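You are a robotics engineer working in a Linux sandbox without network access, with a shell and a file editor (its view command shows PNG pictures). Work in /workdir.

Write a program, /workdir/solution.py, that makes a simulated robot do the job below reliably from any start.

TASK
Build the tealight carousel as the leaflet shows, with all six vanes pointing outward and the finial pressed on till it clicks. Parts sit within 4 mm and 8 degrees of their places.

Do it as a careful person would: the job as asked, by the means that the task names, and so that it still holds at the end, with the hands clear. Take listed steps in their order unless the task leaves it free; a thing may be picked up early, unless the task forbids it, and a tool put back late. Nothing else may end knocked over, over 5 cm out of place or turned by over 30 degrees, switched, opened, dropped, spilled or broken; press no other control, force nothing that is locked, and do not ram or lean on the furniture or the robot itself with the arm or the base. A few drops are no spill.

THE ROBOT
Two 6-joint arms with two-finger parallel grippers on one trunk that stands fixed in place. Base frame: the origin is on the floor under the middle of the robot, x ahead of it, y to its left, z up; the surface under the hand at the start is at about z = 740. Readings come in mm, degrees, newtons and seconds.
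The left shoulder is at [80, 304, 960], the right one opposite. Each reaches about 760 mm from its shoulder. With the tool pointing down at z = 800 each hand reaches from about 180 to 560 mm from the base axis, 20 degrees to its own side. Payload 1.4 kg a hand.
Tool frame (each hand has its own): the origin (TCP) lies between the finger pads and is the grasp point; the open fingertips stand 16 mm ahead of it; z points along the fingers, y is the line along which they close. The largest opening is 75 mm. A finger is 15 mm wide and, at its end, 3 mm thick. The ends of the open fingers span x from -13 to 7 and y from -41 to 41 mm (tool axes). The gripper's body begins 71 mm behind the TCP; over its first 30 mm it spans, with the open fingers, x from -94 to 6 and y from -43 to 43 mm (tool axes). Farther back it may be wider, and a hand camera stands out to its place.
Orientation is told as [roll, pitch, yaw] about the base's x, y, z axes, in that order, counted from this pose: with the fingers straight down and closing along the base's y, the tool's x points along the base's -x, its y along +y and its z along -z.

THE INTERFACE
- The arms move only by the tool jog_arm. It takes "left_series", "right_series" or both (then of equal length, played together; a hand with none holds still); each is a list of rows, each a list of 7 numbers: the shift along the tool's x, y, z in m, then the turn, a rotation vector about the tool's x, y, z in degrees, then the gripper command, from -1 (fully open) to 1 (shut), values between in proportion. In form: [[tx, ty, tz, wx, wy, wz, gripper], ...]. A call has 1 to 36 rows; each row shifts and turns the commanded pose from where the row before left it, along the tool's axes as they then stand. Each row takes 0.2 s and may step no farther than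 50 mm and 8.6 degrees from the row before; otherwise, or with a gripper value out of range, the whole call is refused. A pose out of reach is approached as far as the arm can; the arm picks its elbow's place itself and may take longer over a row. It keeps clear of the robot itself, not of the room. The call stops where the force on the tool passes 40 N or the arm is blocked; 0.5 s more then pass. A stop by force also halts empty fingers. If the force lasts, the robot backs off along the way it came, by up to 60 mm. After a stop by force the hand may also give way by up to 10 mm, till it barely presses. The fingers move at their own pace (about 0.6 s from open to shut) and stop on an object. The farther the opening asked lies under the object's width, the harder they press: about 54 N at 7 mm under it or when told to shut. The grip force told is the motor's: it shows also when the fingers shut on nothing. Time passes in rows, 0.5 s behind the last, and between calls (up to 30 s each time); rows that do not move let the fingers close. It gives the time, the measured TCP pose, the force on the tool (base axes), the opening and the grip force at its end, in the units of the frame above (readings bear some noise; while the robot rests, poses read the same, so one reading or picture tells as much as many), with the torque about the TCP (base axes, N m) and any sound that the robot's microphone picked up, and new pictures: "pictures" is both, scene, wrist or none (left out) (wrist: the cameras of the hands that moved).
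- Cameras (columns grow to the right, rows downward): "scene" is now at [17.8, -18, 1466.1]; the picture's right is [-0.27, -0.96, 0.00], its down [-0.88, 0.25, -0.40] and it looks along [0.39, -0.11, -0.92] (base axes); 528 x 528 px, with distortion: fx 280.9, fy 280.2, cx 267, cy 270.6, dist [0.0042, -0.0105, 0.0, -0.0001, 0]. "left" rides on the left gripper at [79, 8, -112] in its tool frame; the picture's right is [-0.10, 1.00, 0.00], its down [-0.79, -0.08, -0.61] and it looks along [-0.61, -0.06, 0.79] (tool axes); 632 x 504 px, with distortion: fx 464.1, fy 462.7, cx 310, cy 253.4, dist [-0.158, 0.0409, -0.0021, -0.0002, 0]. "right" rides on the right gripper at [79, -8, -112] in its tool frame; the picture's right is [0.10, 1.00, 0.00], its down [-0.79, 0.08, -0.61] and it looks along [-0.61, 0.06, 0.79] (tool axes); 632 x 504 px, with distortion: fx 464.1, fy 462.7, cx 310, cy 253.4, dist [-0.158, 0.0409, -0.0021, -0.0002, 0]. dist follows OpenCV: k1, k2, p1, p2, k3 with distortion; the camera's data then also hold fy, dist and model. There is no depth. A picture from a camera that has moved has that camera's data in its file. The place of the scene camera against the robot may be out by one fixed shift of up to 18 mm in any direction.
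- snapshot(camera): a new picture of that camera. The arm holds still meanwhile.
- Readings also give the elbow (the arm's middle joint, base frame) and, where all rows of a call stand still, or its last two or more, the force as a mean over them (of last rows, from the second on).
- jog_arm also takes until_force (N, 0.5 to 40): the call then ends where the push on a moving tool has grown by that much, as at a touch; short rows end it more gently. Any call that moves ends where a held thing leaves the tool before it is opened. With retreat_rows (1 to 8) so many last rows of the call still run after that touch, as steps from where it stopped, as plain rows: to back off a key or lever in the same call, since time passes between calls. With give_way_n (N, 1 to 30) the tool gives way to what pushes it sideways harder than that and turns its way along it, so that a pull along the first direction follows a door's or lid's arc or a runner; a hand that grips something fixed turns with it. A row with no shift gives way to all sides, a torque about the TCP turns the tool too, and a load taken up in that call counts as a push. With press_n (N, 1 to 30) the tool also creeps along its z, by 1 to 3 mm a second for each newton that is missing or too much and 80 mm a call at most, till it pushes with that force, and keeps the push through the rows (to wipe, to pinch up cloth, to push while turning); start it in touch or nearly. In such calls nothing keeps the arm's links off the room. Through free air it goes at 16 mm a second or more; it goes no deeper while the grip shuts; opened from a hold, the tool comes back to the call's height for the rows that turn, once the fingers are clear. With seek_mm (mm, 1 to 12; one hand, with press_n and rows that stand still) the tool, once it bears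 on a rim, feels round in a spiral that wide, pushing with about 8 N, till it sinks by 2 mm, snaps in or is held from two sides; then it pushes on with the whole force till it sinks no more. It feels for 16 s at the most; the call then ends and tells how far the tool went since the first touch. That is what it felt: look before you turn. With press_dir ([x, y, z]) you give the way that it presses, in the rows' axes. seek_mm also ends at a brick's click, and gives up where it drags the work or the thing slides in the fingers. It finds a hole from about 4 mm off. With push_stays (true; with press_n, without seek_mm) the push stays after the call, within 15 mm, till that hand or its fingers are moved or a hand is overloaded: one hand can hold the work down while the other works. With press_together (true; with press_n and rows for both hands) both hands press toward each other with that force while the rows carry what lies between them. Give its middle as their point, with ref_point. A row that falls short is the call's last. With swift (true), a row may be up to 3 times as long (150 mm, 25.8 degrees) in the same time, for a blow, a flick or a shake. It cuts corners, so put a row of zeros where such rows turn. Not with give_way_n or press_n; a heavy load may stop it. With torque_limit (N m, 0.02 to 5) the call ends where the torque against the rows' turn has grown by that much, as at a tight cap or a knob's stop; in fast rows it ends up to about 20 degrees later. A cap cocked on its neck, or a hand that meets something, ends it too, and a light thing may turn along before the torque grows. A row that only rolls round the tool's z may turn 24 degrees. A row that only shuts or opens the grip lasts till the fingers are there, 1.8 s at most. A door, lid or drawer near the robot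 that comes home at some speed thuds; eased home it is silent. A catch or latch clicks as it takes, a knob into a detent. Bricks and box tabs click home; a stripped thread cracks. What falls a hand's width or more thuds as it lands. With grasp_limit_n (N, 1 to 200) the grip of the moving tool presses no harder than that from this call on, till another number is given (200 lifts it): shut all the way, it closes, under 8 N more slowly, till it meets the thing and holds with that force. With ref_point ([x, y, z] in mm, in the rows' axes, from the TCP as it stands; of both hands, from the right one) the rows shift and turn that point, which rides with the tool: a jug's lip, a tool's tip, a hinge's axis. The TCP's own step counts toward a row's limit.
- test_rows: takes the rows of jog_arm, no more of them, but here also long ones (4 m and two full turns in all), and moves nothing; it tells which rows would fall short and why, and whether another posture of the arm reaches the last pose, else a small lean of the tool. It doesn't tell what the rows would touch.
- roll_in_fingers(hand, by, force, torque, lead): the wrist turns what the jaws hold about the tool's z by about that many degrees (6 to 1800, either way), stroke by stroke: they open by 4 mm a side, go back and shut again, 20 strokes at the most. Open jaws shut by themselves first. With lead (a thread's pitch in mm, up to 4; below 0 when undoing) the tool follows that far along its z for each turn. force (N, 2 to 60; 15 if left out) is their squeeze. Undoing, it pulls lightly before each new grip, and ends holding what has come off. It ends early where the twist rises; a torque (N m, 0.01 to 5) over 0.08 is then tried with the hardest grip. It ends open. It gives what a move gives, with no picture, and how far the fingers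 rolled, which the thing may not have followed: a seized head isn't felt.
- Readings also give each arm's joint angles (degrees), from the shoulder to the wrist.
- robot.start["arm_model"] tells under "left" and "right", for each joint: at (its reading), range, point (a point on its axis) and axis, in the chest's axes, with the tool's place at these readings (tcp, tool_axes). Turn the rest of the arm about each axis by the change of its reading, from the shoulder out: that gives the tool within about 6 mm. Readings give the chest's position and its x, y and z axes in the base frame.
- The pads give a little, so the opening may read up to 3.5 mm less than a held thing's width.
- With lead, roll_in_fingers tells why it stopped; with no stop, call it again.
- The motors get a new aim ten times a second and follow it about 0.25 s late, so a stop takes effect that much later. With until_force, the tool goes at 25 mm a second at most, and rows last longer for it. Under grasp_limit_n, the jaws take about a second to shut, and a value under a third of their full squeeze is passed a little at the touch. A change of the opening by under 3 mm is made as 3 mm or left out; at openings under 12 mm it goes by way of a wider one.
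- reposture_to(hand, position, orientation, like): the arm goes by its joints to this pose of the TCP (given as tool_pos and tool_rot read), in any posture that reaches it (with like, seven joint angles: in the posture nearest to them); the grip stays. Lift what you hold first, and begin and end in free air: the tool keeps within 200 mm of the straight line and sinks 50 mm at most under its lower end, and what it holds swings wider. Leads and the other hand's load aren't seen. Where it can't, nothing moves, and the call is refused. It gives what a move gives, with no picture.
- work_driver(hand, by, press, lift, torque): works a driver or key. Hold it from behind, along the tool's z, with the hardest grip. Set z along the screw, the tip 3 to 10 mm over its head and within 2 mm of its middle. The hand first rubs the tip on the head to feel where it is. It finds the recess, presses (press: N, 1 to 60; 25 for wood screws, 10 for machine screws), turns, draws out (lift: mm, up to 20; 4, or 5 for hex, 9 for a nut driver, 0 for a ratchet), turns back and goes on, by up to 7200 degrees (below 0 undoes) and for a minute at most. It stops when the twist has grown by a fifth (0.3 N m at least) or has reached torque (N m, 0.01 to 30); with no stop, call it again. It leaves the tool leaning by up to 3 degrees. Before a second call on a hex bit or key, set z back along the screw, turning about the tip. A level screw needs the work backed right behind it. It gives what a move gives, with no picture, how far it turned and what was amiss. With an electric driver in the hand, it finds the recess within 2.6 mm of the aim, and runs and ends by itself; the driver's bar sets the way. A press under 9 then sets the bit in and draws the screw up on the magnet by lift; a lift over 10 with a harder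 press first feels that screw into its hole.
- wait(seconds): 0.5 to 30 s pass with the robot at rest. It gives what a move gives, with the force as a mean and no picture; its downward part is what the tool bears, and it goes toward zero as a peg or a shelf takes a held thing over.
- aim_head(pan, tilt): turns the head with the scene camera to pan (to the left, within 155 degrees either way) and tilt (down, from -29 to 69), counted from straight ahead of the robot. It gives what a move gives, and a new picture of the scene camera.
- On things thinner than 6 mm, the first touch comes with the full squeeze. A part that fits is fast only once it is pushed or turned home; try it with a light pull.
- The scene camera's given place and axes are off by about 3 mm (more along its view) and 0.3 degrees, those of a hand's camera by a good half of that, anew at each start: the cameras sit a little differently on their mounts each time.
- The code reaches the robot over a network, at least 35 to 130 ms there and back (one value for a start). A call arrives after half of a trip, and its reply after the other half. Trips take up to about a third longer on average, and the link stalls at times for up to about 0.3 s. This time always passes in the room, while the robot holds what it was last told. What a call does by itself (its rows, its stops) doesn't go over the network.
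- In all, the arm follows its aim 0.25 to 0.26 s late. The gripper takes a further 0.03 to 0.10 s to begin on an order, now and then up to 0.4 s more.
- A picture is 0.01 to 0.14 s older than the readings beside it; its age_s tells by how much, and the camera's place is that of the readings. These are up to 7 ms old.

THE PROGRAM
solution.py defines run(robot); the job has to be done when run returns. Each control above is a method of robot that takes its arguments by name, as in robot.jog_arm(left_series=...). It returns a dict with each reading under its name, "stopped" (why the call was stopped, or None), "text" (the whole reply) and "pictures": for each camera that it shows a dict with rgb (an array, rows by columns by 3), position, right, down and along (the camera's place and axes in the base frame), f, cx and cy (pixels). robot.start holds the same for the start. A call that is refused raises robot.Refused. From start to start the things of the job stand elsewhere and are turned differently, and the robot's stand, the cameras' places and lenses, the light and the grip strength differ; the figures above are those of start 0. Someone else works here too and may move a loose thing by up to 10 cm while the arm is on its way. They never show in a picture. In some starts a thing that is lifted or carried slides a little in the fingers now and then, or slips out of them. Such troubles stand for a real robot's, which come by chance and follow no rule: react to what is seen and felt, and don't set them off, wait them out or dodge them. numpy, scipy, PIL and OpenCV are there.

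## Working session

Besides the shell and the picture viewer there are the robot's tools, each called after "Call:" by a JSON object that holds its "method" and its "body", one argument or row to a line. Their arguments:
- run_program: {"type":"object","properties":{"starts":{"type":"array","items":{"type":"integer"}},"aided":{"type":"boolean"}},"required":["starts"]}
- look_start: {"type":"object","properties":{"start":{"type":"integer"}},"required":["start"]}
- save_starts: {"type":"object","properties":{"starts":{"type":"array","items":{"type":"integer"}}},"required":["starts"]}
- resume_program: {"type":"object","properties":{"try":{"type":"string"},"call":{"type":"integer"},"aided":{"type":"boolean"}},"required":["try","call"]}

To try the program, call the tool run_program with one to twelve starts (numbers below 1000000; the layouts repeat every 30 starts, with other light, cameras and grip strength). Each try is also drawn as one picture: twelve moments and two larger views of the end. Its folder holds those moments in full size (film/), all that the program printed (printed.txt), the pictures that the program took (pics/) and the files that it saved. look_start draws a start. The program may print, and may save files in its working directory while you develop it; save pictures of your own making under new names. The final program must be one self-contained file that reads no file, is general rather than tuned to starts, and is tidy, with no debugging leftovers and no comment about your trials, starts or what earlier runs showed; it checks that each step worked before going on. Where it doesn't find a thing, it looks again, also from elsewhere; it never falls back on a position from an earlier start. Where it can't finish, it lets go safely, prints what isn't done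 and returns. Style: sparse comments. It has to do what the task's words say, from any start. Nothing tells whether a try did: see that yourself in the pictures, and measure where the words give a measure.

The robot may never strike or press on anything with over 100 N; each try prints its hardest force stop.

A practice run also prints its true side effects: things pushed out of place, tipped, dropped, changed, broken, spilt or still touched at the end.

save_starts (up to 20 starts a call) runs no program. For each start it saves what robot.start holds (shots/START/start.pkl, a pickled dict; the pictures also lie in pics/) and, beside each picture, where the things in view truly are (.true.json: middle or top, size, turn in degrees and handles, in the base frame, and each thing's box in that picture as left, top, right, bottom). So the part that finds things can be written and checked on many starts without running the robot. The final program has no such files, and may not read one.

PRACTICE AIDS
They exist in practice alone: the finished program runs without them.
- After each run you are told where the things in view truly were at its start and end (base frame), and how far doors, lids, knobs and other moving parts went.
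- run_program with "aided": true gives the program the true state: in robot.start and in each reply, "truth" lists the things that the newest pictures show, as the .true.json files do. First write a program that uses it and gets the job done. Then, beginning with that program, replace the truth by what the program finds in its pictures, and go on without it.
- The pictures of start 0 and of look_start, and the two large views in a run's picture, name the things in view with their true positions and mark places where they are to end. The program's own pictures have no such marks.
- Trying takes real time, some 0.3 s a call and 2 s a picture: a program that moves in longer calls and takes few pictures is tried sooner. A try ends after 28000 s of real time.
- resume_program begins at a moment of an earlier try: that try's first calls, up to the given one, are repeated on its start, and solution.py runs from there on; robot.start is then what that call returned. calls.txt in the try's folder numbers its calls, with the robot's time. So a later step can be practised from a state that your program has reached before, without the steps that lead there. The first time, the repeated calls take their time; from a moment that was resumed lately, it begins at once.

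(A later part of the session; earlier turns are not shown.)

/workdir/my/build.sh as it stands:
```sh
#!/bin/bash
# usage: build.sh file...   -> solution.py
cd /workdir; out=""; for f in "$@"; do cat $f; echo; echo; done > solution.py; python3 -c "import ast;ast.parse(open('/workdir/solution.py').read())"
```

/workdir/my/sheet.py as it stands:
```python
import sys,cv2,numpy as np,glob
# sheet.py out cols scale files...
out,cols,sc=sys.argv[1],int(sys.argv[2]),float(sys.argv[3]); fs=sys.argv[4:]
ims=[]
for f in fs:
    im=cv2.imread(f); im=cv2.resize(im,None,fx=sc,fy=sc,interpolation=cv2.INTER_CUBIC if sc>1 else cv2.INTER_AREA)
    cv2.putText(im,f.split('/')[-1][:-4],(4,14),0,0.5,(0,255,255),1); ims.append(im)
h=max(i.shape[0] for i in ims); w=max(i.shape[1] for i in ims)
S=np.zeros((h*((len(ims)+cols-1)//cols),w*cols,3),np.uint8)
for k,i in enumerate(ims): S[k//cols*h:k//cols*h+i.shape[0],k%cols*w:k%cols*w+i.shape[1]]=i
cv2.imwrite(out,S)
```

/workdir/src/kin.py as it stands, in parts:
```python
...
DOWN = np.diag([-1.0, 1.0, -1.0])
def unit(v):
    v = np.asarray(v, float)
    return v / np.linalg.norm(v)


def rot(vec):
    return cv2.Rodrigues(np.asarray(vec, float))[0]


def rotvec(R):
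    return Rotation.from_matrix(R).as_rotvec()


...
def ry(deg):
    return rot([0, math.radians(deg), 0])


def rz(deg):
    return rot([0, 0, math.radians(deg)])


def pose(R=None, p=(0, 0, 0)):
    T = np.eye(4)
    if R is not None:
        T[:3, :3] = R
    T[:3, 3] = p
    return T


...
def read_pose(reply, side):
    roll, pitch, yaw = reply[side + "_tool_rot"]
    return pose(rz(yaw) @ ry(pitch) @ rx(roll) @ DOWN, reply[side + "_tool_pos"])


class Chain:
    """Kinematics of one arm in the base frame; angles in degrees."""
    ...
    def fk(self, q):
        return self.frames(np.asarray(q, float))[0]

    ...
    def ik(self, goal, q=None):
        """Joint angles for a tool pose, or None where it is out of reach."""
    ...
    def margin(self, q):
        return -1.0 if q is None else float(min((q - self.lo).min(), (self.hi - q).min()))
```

View /workdir/my/a.png

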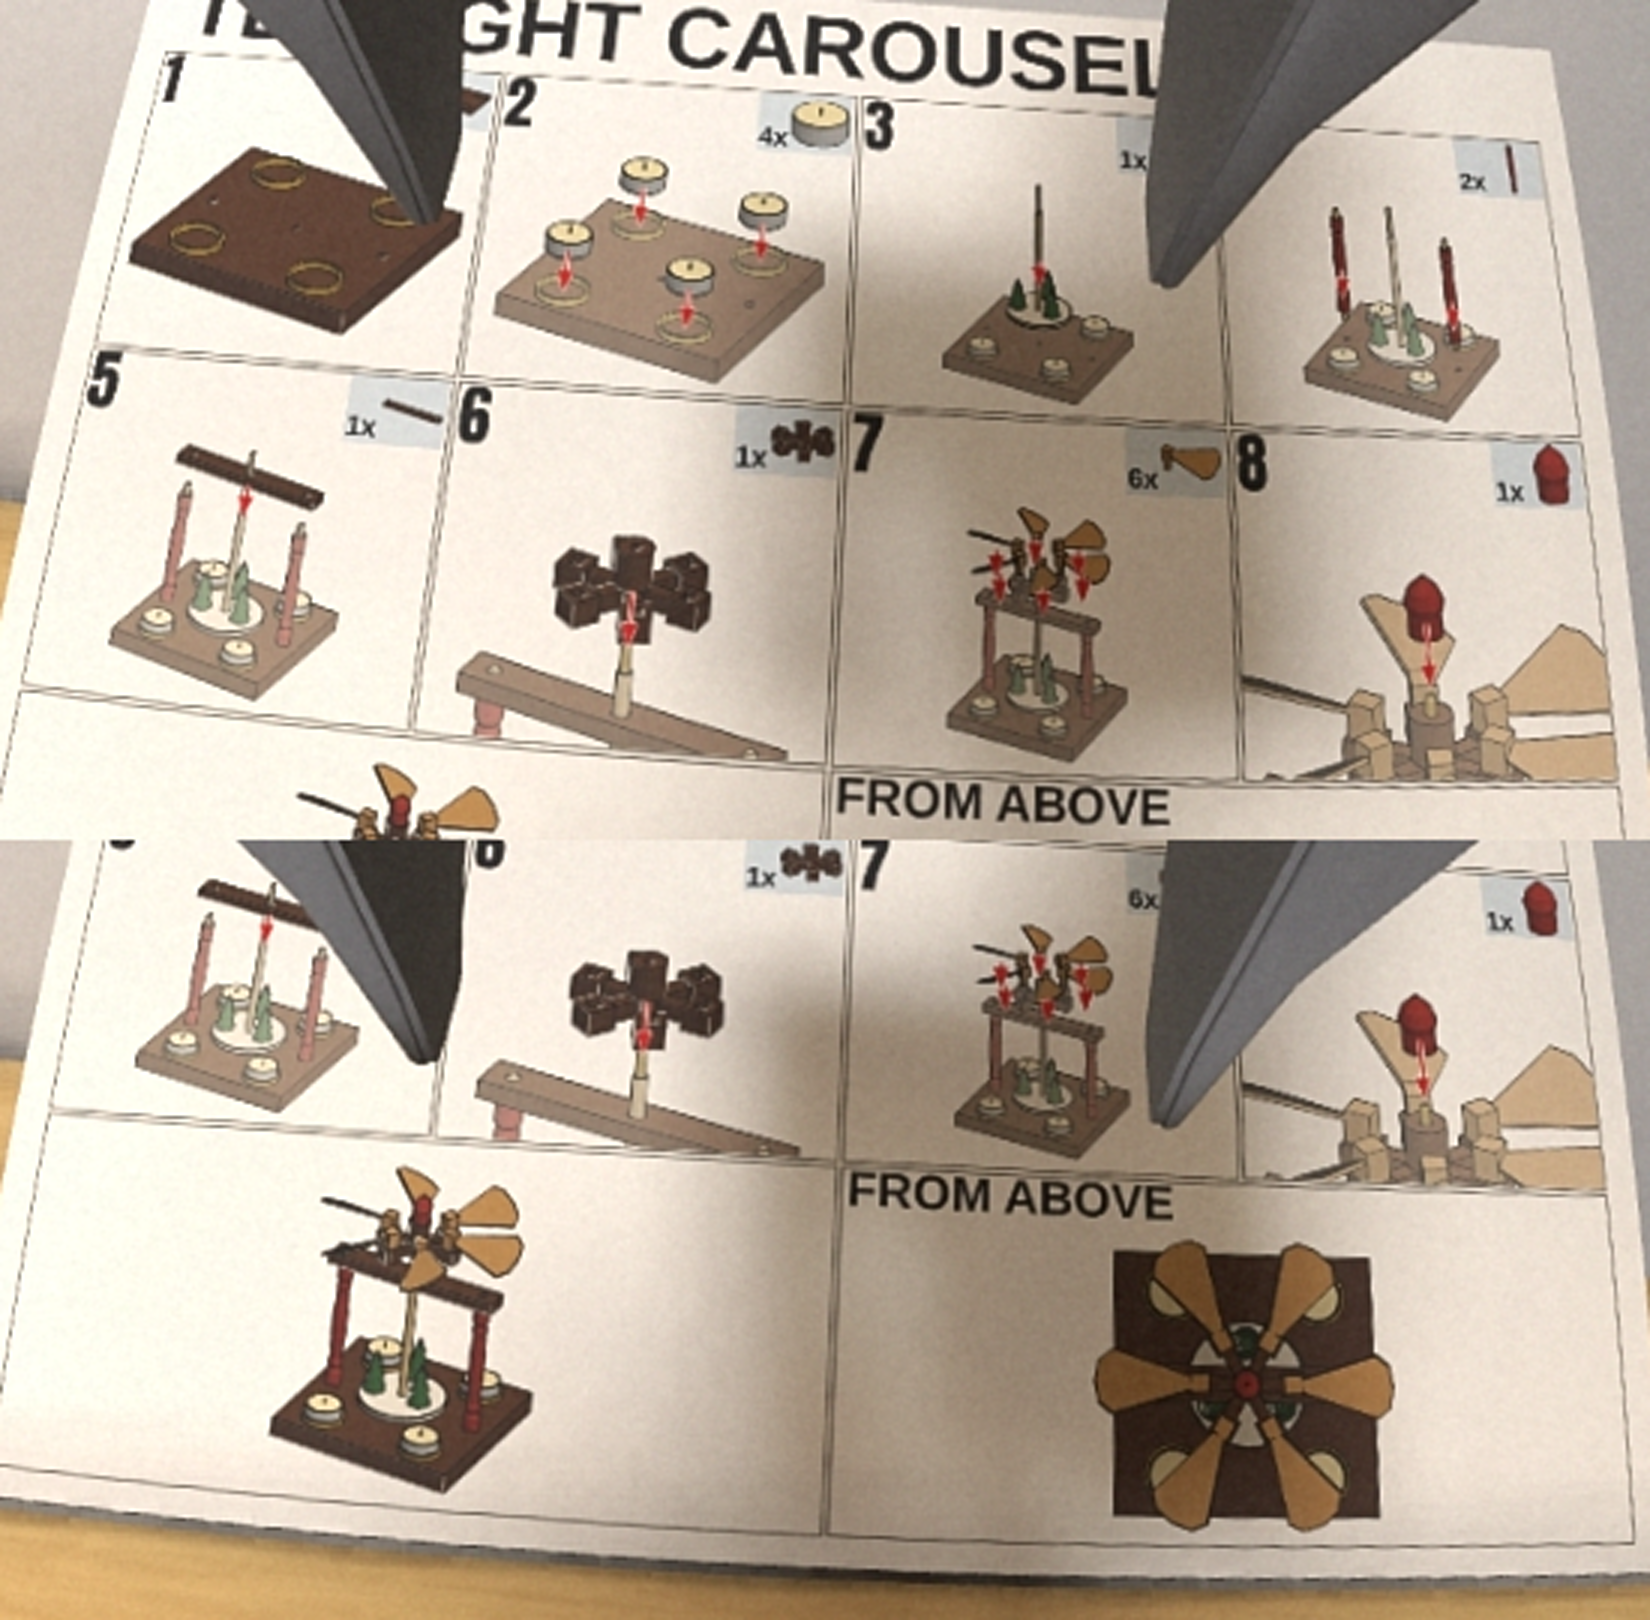

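View /workdir/my/b.png

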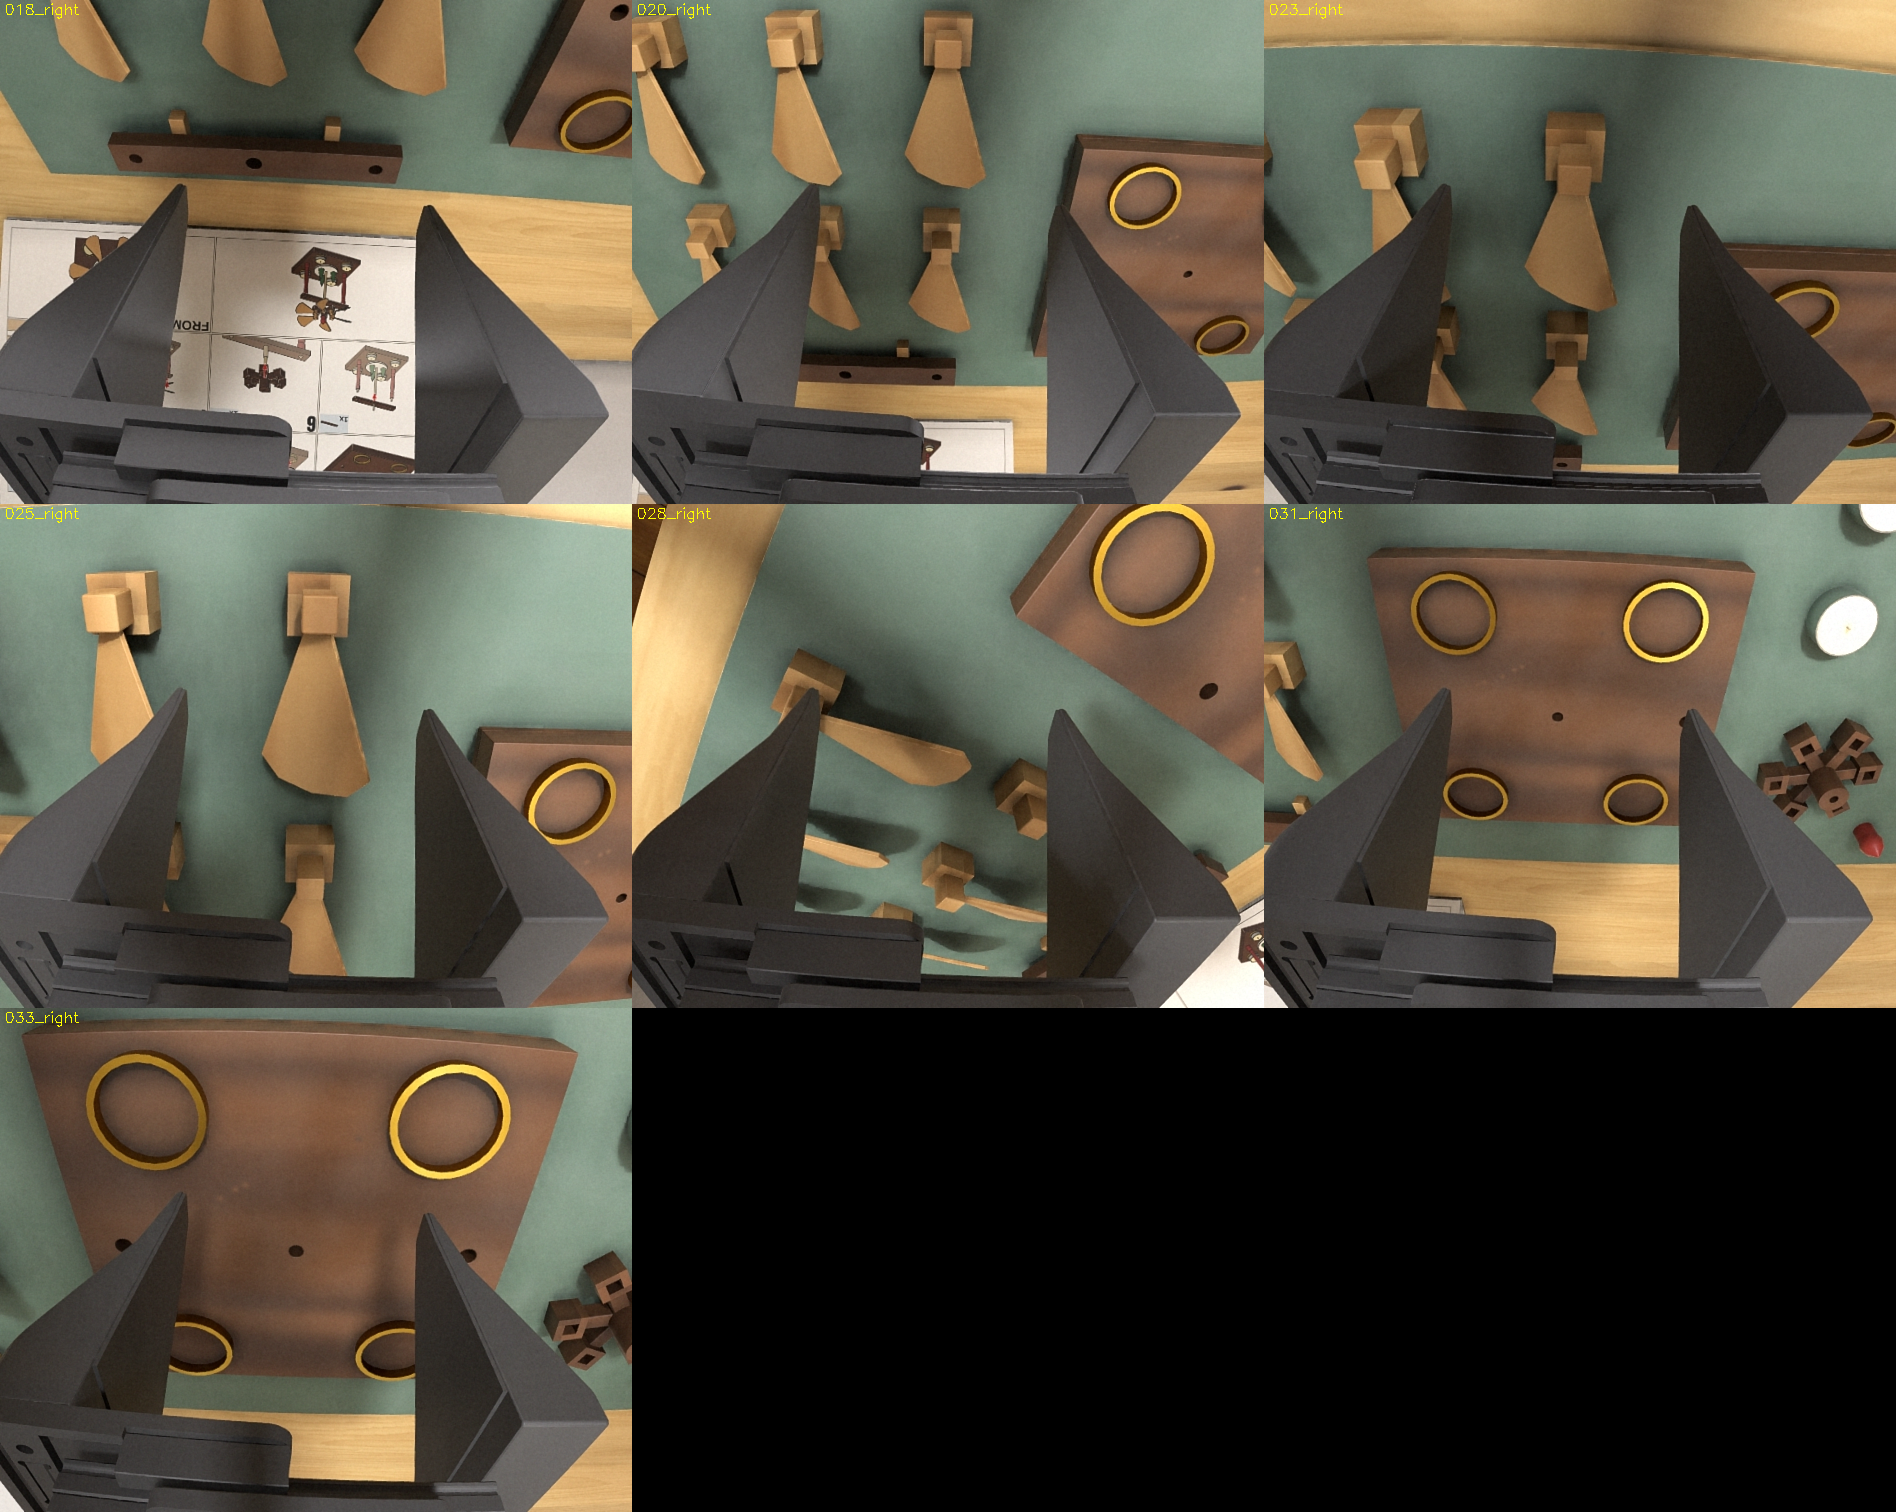

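```bash
cd /workdir; P=runs/003_start0/pics; python3 my/sheet.py my/b.png 3 1 $P/036_right.png $P/038_right.png $P/041_right.png $P/046_left.png $P/048_left.png $P/051_left.png
```

```text
(no output)
```

View /workdir/my/b.png

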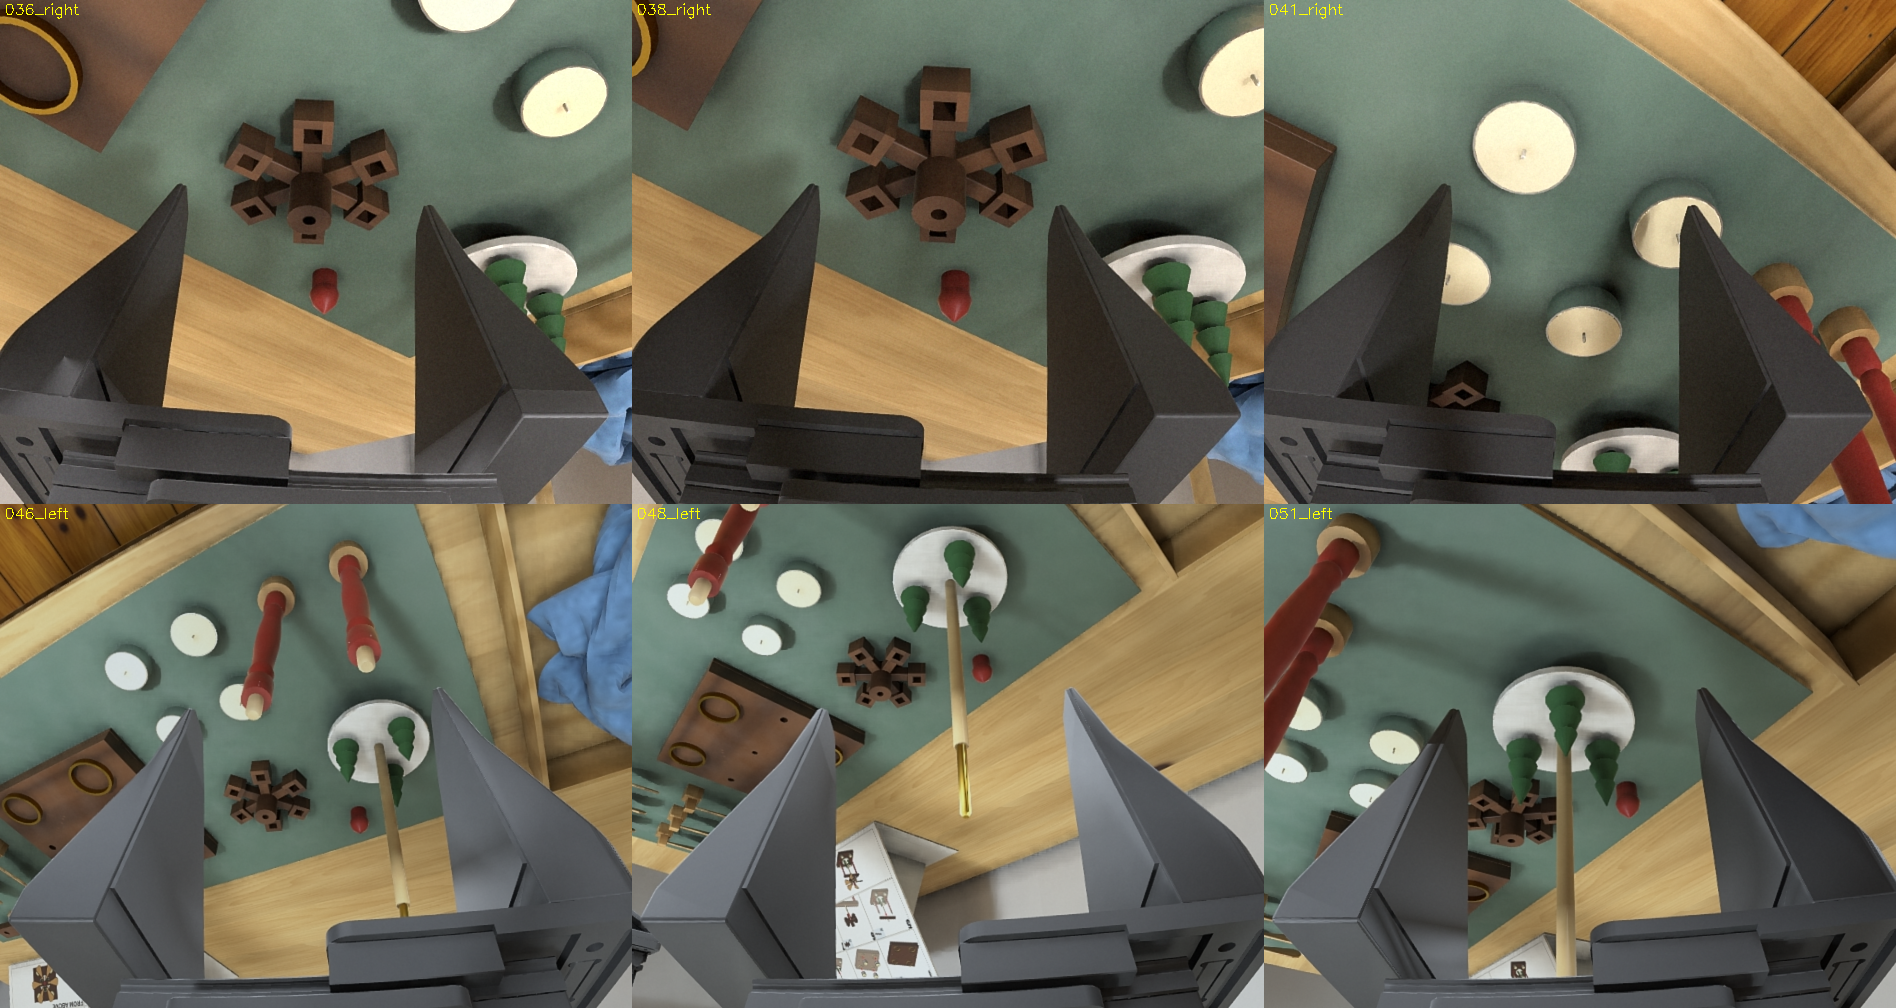

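View /workdir/runs/003_start0/film.png

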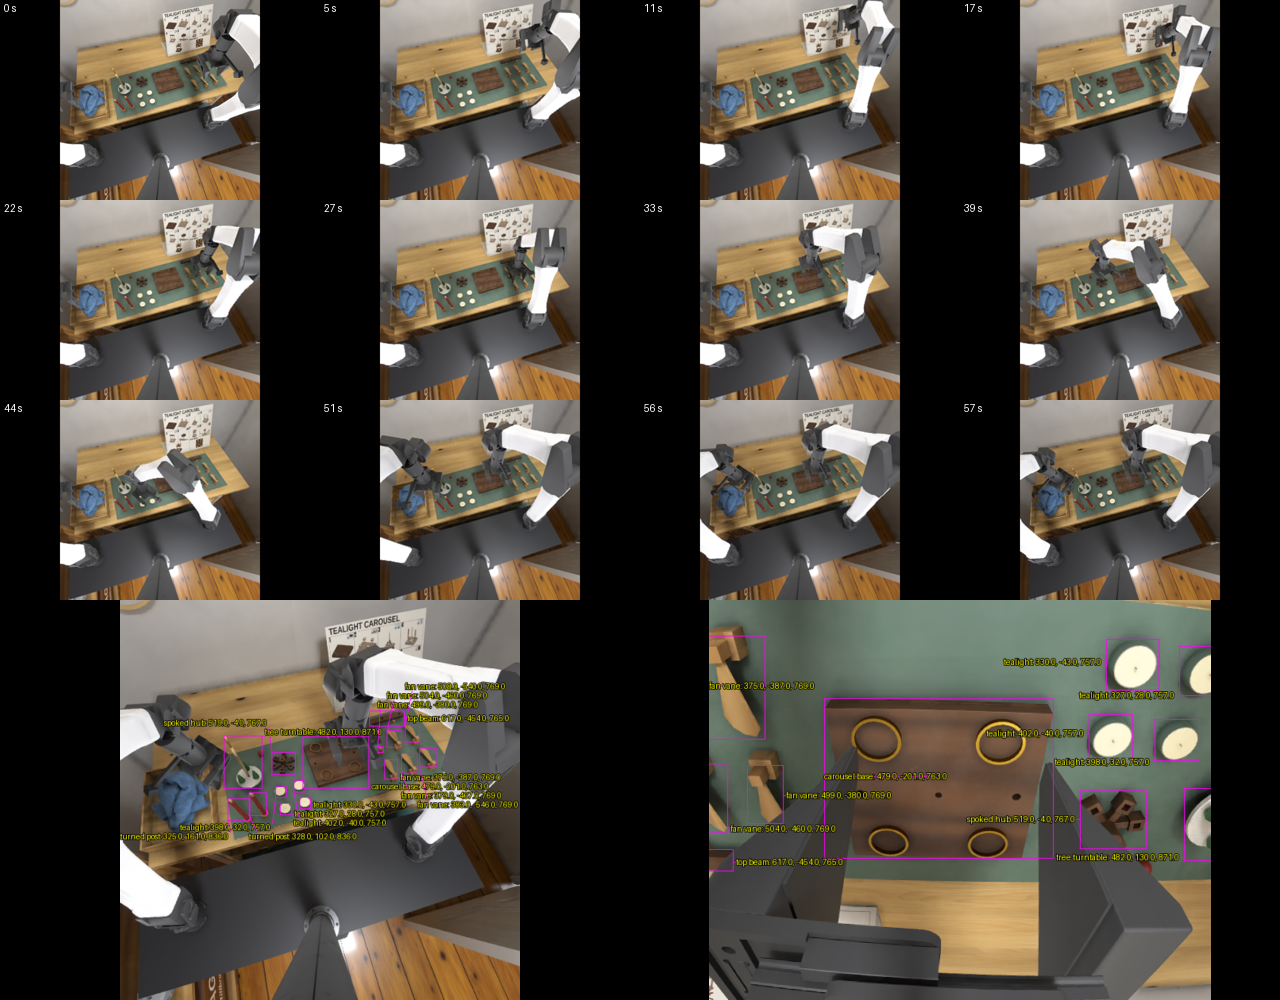

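```bash
cd /workdir; cat > my/explore2.py <<'E'
import pickle, os
def run(robot):
    st = robot.start
    np.set_printoptions(precision=2, suppress=True, linewidth=200)
    ch = {s: Chain(st, s) for s in ('left', 'right')}
    cmd = {s: ch[s].home.copy() for s in ch}
    log = []
    def go(side, goal, grip=-1, pics='none', name='', settle=1, step=35):
        T = cmd[side]
        d = goal[:3,3]-T[:3,3]; w = rotvec(T[:3,:3].T @ goal[:3,:3])
        n = int(max(1, np.ceil(np.linalg.norm(d)/step), np.ceil(np.degrees(np.linalg.norm(w))/7)))
        rows=[]; R=T[:3,:3]
        for i in range(n):
            rows.append(list(R.T@d/n/1000)+list(np.degrees(w)/n)+[grip]); R=R@rot(w/n)
        rows += [[0]*6+[grip]]*settle
        r = robot.jog_arm(**{side+'_series': rows, 'pictures': pics})
        cmd[side] = goal.copy()
        log.append((name, side, goal.copy(), dict(r)))
        return r
    side='right'; c=ch[side]
    for P,pitch,pic in [([400,-200,900],0,True),([470,-200,1000],30,False)]:
        G = pose(ry(-pitch)@DOWN, P); q0=c.ik(G)
        go(side,G,name='start')
        seq=list(np.arange(0,3.01,0.25))+list(np.arange(2.75,-3.01,-0.25))+list(np.arange(-2.75,1.01,0.25))
        for k,s in enumerate(seq):
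            qc=q0+s*np.array([1,1,1,1.5,1.5,1.5])
            r=go(side,c.fk(qc),name='stair',pics='wrist' if pic and k%3==0 else 'none')
            qm=c.ik(read_pose(r,side),qc)
            print(s, qm-q0, qc-qm, r[side+'_wrist_force'])
    # base from many postures
    rng=np.random.default_rng(0)
    for k in range(16):
        while True:
            yaw=rng.uniform(-50,60); pitch=rng.uniform(-10,25); roll=rng.uniform(-40,40); dist=rng.uniform(230,300)
            R=rz(yaw)@ry(-pitch)@DOWN@rz(roll)
            al=R@unit([-0.61,0.06,0.79]); up=R@np.array([0.79,-0.08,0.61])
            cam=np.array([479,-201,772])-dist*unit(al+0.22*up)
            G=pose(R,cam-R@np.array([79,-8,-112]))
            q=c.ik(G)
            if c.margin(q)>6 and q[2]>25 and G[2,3]>840: break
        go(side,G,name='base',pics='wrist')
    pickle.dump(log, open('log.pkl','wb'))
E
my/build.sh src/kin.py my/explore2.py
```

```text
(no output)
```

Call:
{"method": "run_program", "body": {
  "starts": [0,2],
  "aided": true
}}

```text
start 0: the program ran to its end; ended at 150 s after 124 calls; force stops 0; side effects: none; picture: runs/004_start0/film.png
truly, at the start (base frame, mm): carousel base middle [479.0, -201.0, 763.0], turned -87.0 degrees; tree turntable middle [482.0, 130.0, 871.0], turned -87.0 degrees; tealight middle [330.0, -43.0, 757.0], turned -87.0 degrees; tealight middle [327.0, 28.0, 757.0], turned -87.0 degrees; tealight middle [402.0, -40.0, 757.0], turned -87.0 degrees; tealight middle [398.0, 32.0, 757.0], turned -87.0 degrees; turned post middle [328.0, 102.0, 836.0], turned -87.0 degrees; turned post middle [325.0, 161.0, 836.0], turned -87.0 degrees; top beam middle [617.0, -454.0, 765.0], turned -87.0 degrees; spoked hub middle [519.0, -4.0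, 767.0], turned -77.0 degrees; fan vane middle [375.0, -387.0, 769.0], turned 3.0 degrees; fan vane middle [379.0, -467.0, 769.0], turned 3.0 degrees; fan vane middle [383.0, -546.0, 769.0], turned 3.0 degrees; fan vane middle [499.0, -380.0, 769.0], turned 3.0 degrees; fan vane middle [504.0, -460.0, 769.0], turned 3.0 degrees; fan vane middle [508.0, -540.0, 769.0], turned 3.0 degrees
truly, at the end (base frame, mm): carousel base middle [479.0, -201.0, 763.0], turned -87.0 degrees; tree turntable middle [482.0, 130.0, 871.0], turned -87.0 degrees; tealight middle [330.0, -43.0, 757.0], turned -87.0 degrees; tealight middle [327.0, 28.0, 757.0], turned -87.0 degrees; tealight middle [402.0, -40.0, 757.0], turned -87.0 degrees; tealight middle [398.0, 32.0, 757.0], turned -87.0 degrees; turned post middle [328.0, 102.0, 836.0], turned -87.0 degrees; turned post middle [325.0, 161.0, 836.0], turned -87.0 degrees; top beam middle [617.0, -454.0, 765.0], turned -87.0 degrees; spoked hub middle [519.0, -4.0, 767.0], turned -77.0 degrees; fan vane middle [375.0, -387.0, 769.0], turned 3.0 degrees; fan vane middle [379.0, -467.0, 769.0], turned 3.0 degrees; fan vane middle [383.0, -546.0, 769.0], turned 3.0 degrees; fan vane middle [499.0, -380.0, 769.0], turned 3.0 degrees; fan vane middle [504.0, -460.0, 769.0], turned 3.0 degrees; fan vane middle [508.0, -540.0, 769.0], turned 3.0 degrees
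4  0.69  0.7  -0.23 -0.34 -0.33] [-0.41 -1.44 -1.45 -0.9  -0.79 -0.8 ] [-0.7, -0.2, -2.1]
-1.0 [-0.53  0.76 -0.13 -0.18 -0.73 -0.66] [-0.47 -1.76 -0.87 -1.32 -0.77 -0.84] [-0.9, 0.7, -3.0]
-1.25 [-0.64  0.02 -0.17 -1.01 -1.   -1.05] [-0.61 -1.27 -1.08 -0.87 -0.88 -0.83] [0.3, 1.5, -2.3]
-1.5 [-0.94 -0.09 -0.58 -1.17 -1.31 -1.22] [-0.56 -1.41 -0.92 -1.08 -0.94 -1.03] [-0.1, 2.0, -2.3]
-1.75 [-1.07 -0.21 -0.73 -1.35 -1.56 -1.81] [-0.68 -1.54 -1.02 -1.28 -1.07 -0.82] [0.2, 0.7, -3.3]
-2.0 [-1.5  -0.51 -0.86 -1.77 -2.22 -2.1 ] [-0.5  -1.49 -1.14 -1.23 -0.78 -0.9 ] [0.5, 0.6, -2.1]
-2.25 [-1.61 -0.86 -0.87 -2.38 -2.51 -2.49] [-0.64 -1.39 -1.38 -0.99 -0.86 -0.89] [-0.8, 0.8, -2.5]
-2.5 [-2.18 -1.41 -0.99 -3.03 -3.09 -2.95] [-0.32 -1.09 -1.51 -0.72 -0.66 -0.8 ] [0.2, 1.0, -1.9]
-2.75 [-2.33 -1.46 -1.12 -3.18 -3.33 -3.27] [-0.42 -1.29 -1.63 -0.94 -0.79 -0.85] [0.6, 0.9, -2.6]
-3.0 [-2.69 -1.77 -1.34 -3.65 -3.88 -3.69] [-0.31 -1.23 -1.66 -0.85 -0.62 -0.81] [0.1, 0.7, -2.6]
-2.75 [-2.63 -1.74 -1.42 -3.59 -3.85 -3.64] [-0.12 -1.01 -1.33 -0.53 -0.28 -0.48] [0.9, 0.5, -2.7]
-2.5 [-2.49 -1.8  -1.33 -3.7  -3.7  -3.62] [-0.01 -0.7  -1.17 -0.05 -0.05 -0.13] [1.1, -0.3, -1.0]
-2.25 [-2.43 -1.68 -1.52 -3.53 -3.74 -3.63] [ 0.18 -0.57 -0.73  0.16  0.37  0.26] [1.0, -0.7, -2.0]
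-2.0 [-2.33 -1.67 -1.57 -3.48 -3.59 -3.56] [ 0.33 -0.33 -0.43  0.48  0.59  0.56] [-0.3, -1.1, -2.1]
-1.75 [-2.02 -1.7  -1.47 -3.5  -3.25 -3.22] [ 0.27 -0.05 -0.28  0.88  0.62  0.59] [0.0, -1.3, -1.5]
-1.5 [-1.69 -1.77 -1.32 -3.11 -2.84 -2.9 ] [ 0.19  0.27 -0.18  0.86  0.59  0.65] [-1.0, -1.0, -0.8]
-1.25 [-1.55 -1.69 -1.46 -2.8  -2.52 -2.51] [0.3  0.44 0.21 0.93 0.65 0.63] [-0.6, -1.1, -0.1]
-1.0 [-1.21 -1.72 -1.38 -2.76 -1.99 -2.3 ] [0.21 0.72 0.38 1.26 0.49 0.8 ] [0.1, -1.0, 0.8]
-0.75 [-1.1  -1.67 -1.31 -2.35 -1.85 -1.9 ] [0.35 0.92 0.56 1.23 0.73 0.77] [1.1, -0.4, 2.6]
-0.5 [-0.73 -1.62 -1.35 -1.88 -1.43 -1.53] [0.23 1.12 0.85 1.13 0.68 0.78] [0.4, 0.2, 3.4]
-0.25 [-0.65 -1.34 -0.72 -1.62 -1.22 -1.14] [0.4  1.09 0.47 1.24 0.84 0.76] [-0.2, -0.3, 2.4]
0.0 [-0.3  -1.18 -0.76 -1.13 -0.79 -0.67] [0.3  1.18 0.76 1.13 0.79 0.67] [-0.4, -0.6, 1.9]
0.25 [-0.25 -0.88 -0.46 -0.79 -0.66 -0.33] [0.5  1.13 0.71 1.16 1.04 0.71] [-0.3, -1.3, 1.3]
0.5 [ 0.21 -0.83 -0.   -0.59  0.14 -0.01] [0.29 1.33 0.5  1.34 0.61 0.76] [0.3, 0.2, 1.5]
0.75 [ 0.33 -0.57  0.17 -0.16  0.26  0.47] [0.42 1.32 0.58 1.28 0.87 0.66] [-0.2, -0.6, 2.8]
1.0 [ 0.66 -0.07  0.29  0.44  0.59  0.84] [0.34 1.07 0.71 1.06 0.91 0.66] [0.2, 0.0, 2.2]

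start 2: the program ran to its end; ended at 141 s after 124 calls; force stops 0; side effects: none; picture: runs/004_start2/film.png
truly, at the start (base frame, mm): carousel base middle [460.0, -205.0, 763.0], turned -90.0 degrees; tree turntable middle [480.0, 125.0, 871.0], turned -90.0 degrees; tealight middle [320.0, -40.0, 757.0], turned -90.0 degrees; tealight middle [320.0, 32.0, 757.0], turned -90.0 degrees; tealight middle [392.0, -40.0, 757.0], turned -90.0 degrees; tealight middle [392.0, 32.0, 757.0], turned -90.0 degrees; turned post middle [325.0, 105.0, 836.0], turned -90.0 degrees; turned post middle [325.0, 165.0, 836.0], turned -90.0 degrees; top beam middle [585.0, -465.0, 765.0], turned -90.0 degrees; spoked hub middle [510.0, -10.0, 767.0], turned -80.0 degrees; fan vane middle [347.0, -385.0, 769.0], turned 0.0 degrees; fan vane middle [347.0, -465.0, 769.0], turned 0.0 degrees; fan vane middle [347.0, -545.0, 769.0], turned 0.0 degrees; fan vane middle [472.0, -385.0, 769.0], turned 0.0 degrees; fan vane middle [472.0, -465.0, 769.0], turned 0.0 degrees; fan vane middle [472.0, -545.0, 769.0], turned 0.0 degrees
truly, at the end (base frame, mm): carousel base middle [460.0, -205.0, 763.0], turned -90.0 degrees; tree turntable middle [480.0, 125.0, 871.0], turned -90.0 degrees; tealight middle [320.0, -40.0, 757.0], turned -90.0 degrees; tealight middle [320.0, 32.0, 757.0], turned -90.0 degrees; tealight middle [392.0, -40.0, 757.0], turned -90.0 degrees; tealight middle [392.0, 32.0, 757.0], turned -90.0 degrees; turned post middle [325.0, 105.0, 836.0], turned -90.0 degrees; turned post middle [325.0, 165.0, 836.0], turned -90.0 degrees; top beam middle [585.0, -465.0, 765.0], turned -90.0 degrees; spoked hub middle [510.0, -10.0, 767.0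], turned -80.0 degrees; fan vane middle [347.0, -385.0, 769.0], turned 0.0 degrees; fan vane middle [347.0, -465.0, 769.0], turned 0.0 degrees; fan vane middle [347.0, -545.0, 769.0], turned 0.0 degrees; fan vane middle [472.0, -385.0, 769.0], turned 0.0 degrees; fan vane middle [472.0, -465.0, 769.0], turned 0.0 degrees; fan vane middle [472.0, -545.0, 769.0], turned 0.0 degrees
0.81  0.39 -0.29 -0.54 -0.27] [-0.31 -1.56 -1.14 -0.84 -0.59 -0.86] [0.9, 1.9, -1.3]
-1.0 [-0.65  0.58  0.34 -0.49 -0.84 -0.86] [-0.35 -1.58 -1.34 -1.01 -0.66 -0.64] [-0.6, 1.4, -3.2]
-1.25 [-0.85  0.38  0.1  -0.86 -1.18 -0.96] [-0.4  -1.63 -1.35 -1.02 -0.7  -0.92] [0.1, 1.0, -2.6]
-1.5 [-1.24 -0.01 -0.05 -1.26 -1.84 -1.67] [-0.26 -1.49 -1.45 -0.99 -0.41 -0.58] [-0.4, 1.4, -3.3]
-1.75 [-1.39 -0.12 -0.62 -1.54 -1.97 -1.65] [-0.36 -1.63 -1.13 -1.08 -0.65 -0.98] [0.4, 0.9, -3.0]
-2.0 [-1.58 -0.24 -0.97 -1.96 -2.36 -2.  ] [-0.42 -1.76 -1.03 -1.04 -0.64 -1.  ] [-0.9, 0.9, -2.9]
-2.25 [-1.92 -0.79 -1.24 -2.37 -2.97 -2.52] [-0.33 -1.46 -1.01 -1.01 -0.4  -0.85] [0.5, 1.4, -1.9]
-2.5 [-2.24 -0.93 -1.21 -2.73 -3.44 -3.09] [-0.26 -1.57 -1.29 -1.02 -0.31 -0.66] [-0.5, 0.7, -3.4]
-2.75 [-2.25 -1.24 -1.43 -3.11 -3.43 -3.13] [-0.5  -1.51 -1.32 -1.01 -0.7  -1.  ] [-0.9, 0.8, -3.6]
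-3.0 [-2.79 -1.27 -1.84 -3.49 -4.11 -3.66] [-0.21 -1.73 -1.16 -1.01 -0.39 -0.84] [-0.5, 0.9, -2.8]
-2.75 [-2.77 -1.25 -1.89 -3.44 -4.1  -3.65] [ 0.02 -1.5  -0.86 -0.68 -0.02 -0.48] [0.2, 1.1, -2.3]
-2.5 [-2.47 -1.35 -1.76 -3.55 -3.87 -3.5 ] [-0.03 -1.15 -0.74 -0.2   0.12 -0.25] [0.3, -0.3, -2.4]
-2.25 [-2.49 -1.26 -1.91 -3.42 -4.06 -3.59] [ 0.24 -0.99 -0.34  0.04  0.68  0.21] [-1.3, -1.2, -2.4]
-2.0 [-2.42 -1.36 -1.76 -3.55 -3.9  -3.54] [ 0.42 -0.64 -0.24  0.55  0.9   0.54] [0.4, -0.8, -1.4]
-1.75 [-2.1  -1.25 -1.96 -3.35 -3.24 -3.44] [ 0.35 -0.5   0.21  0.73  0.61  0.81] [1.5, -0.7, 0.6]
-1.5 [-1.81 -1.26 -1.85 -3.47 -2.7  -3.13] [ 0.31 -0.24  0.35  1.22  0.45  0.88] [3.6, -0.5, 2.4]
-1.25 [-1.74 -1.22 -1.88 -2.75 -2.57 -2.81] [ 0.49 -0.03  0.63  0.88  0.69  0.94] [0.8, -0.4, 0.4]
-1.0 [-1.37 -1.29 -1.69 -2.61 -2.17 -2.15] [0.37 0.29 0.69 1.11 0.67 0.65] [2.5, -0.8, 2.0]
-0.75 [-1.08 -1.24 -1.19 -1.95 -1.73 -1.75] [0.33 0.49 0.44 0.83 0.61 0.63] [0.2, -0.5, 1.4]
-0.5 [-1.04 -1.25 -1.14 -1.81 -1.8  -1.78] [0.54 0.75 0.64 1.06 1.05 1.03] [0.8, -0.6, 0.8]
-0.25 [-0.7  -1.17 -1.09 -1.49 -1.08 -1.27] [0.45 0.92 0.84 1.11 0.71 0.89] [1.1, -0.9, 2.2]
0.0 [-0.4  -1.04 -0.92 -1.16 -0.53 -0.76] [0.4  1.04 0.92 1.16 0.53 0.76] [0.3, -0.7, 1.4]
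0.25 [-0.18 -0.8  -0.33 -0.36 -0.16 -0.36] [0.43 1.05 0.58 0.74 0.54 0.73] [-1.2, -0.9, 0.2]
0.5 [-0.   -0.66 -0.07 -0.35 -0.16 -0.32] [0.5  1.16 0.57 1.1  0.91 1.07] [-1.2, -1.1, 1.1]
0.75 [ 0.33 -0.27 -0.17  0.27  0.16  0.18] [0.42 1.02 0.92 0.86 0.96 0.95] [0.4, -1.2, 1.9]
1.0 [ 0.73 -0.16  0.49  0.35  1.08  0.64] [0.27 1.16 0.51 1.15 0.42 0.86] [0.3, -1.7, 1.6]
```

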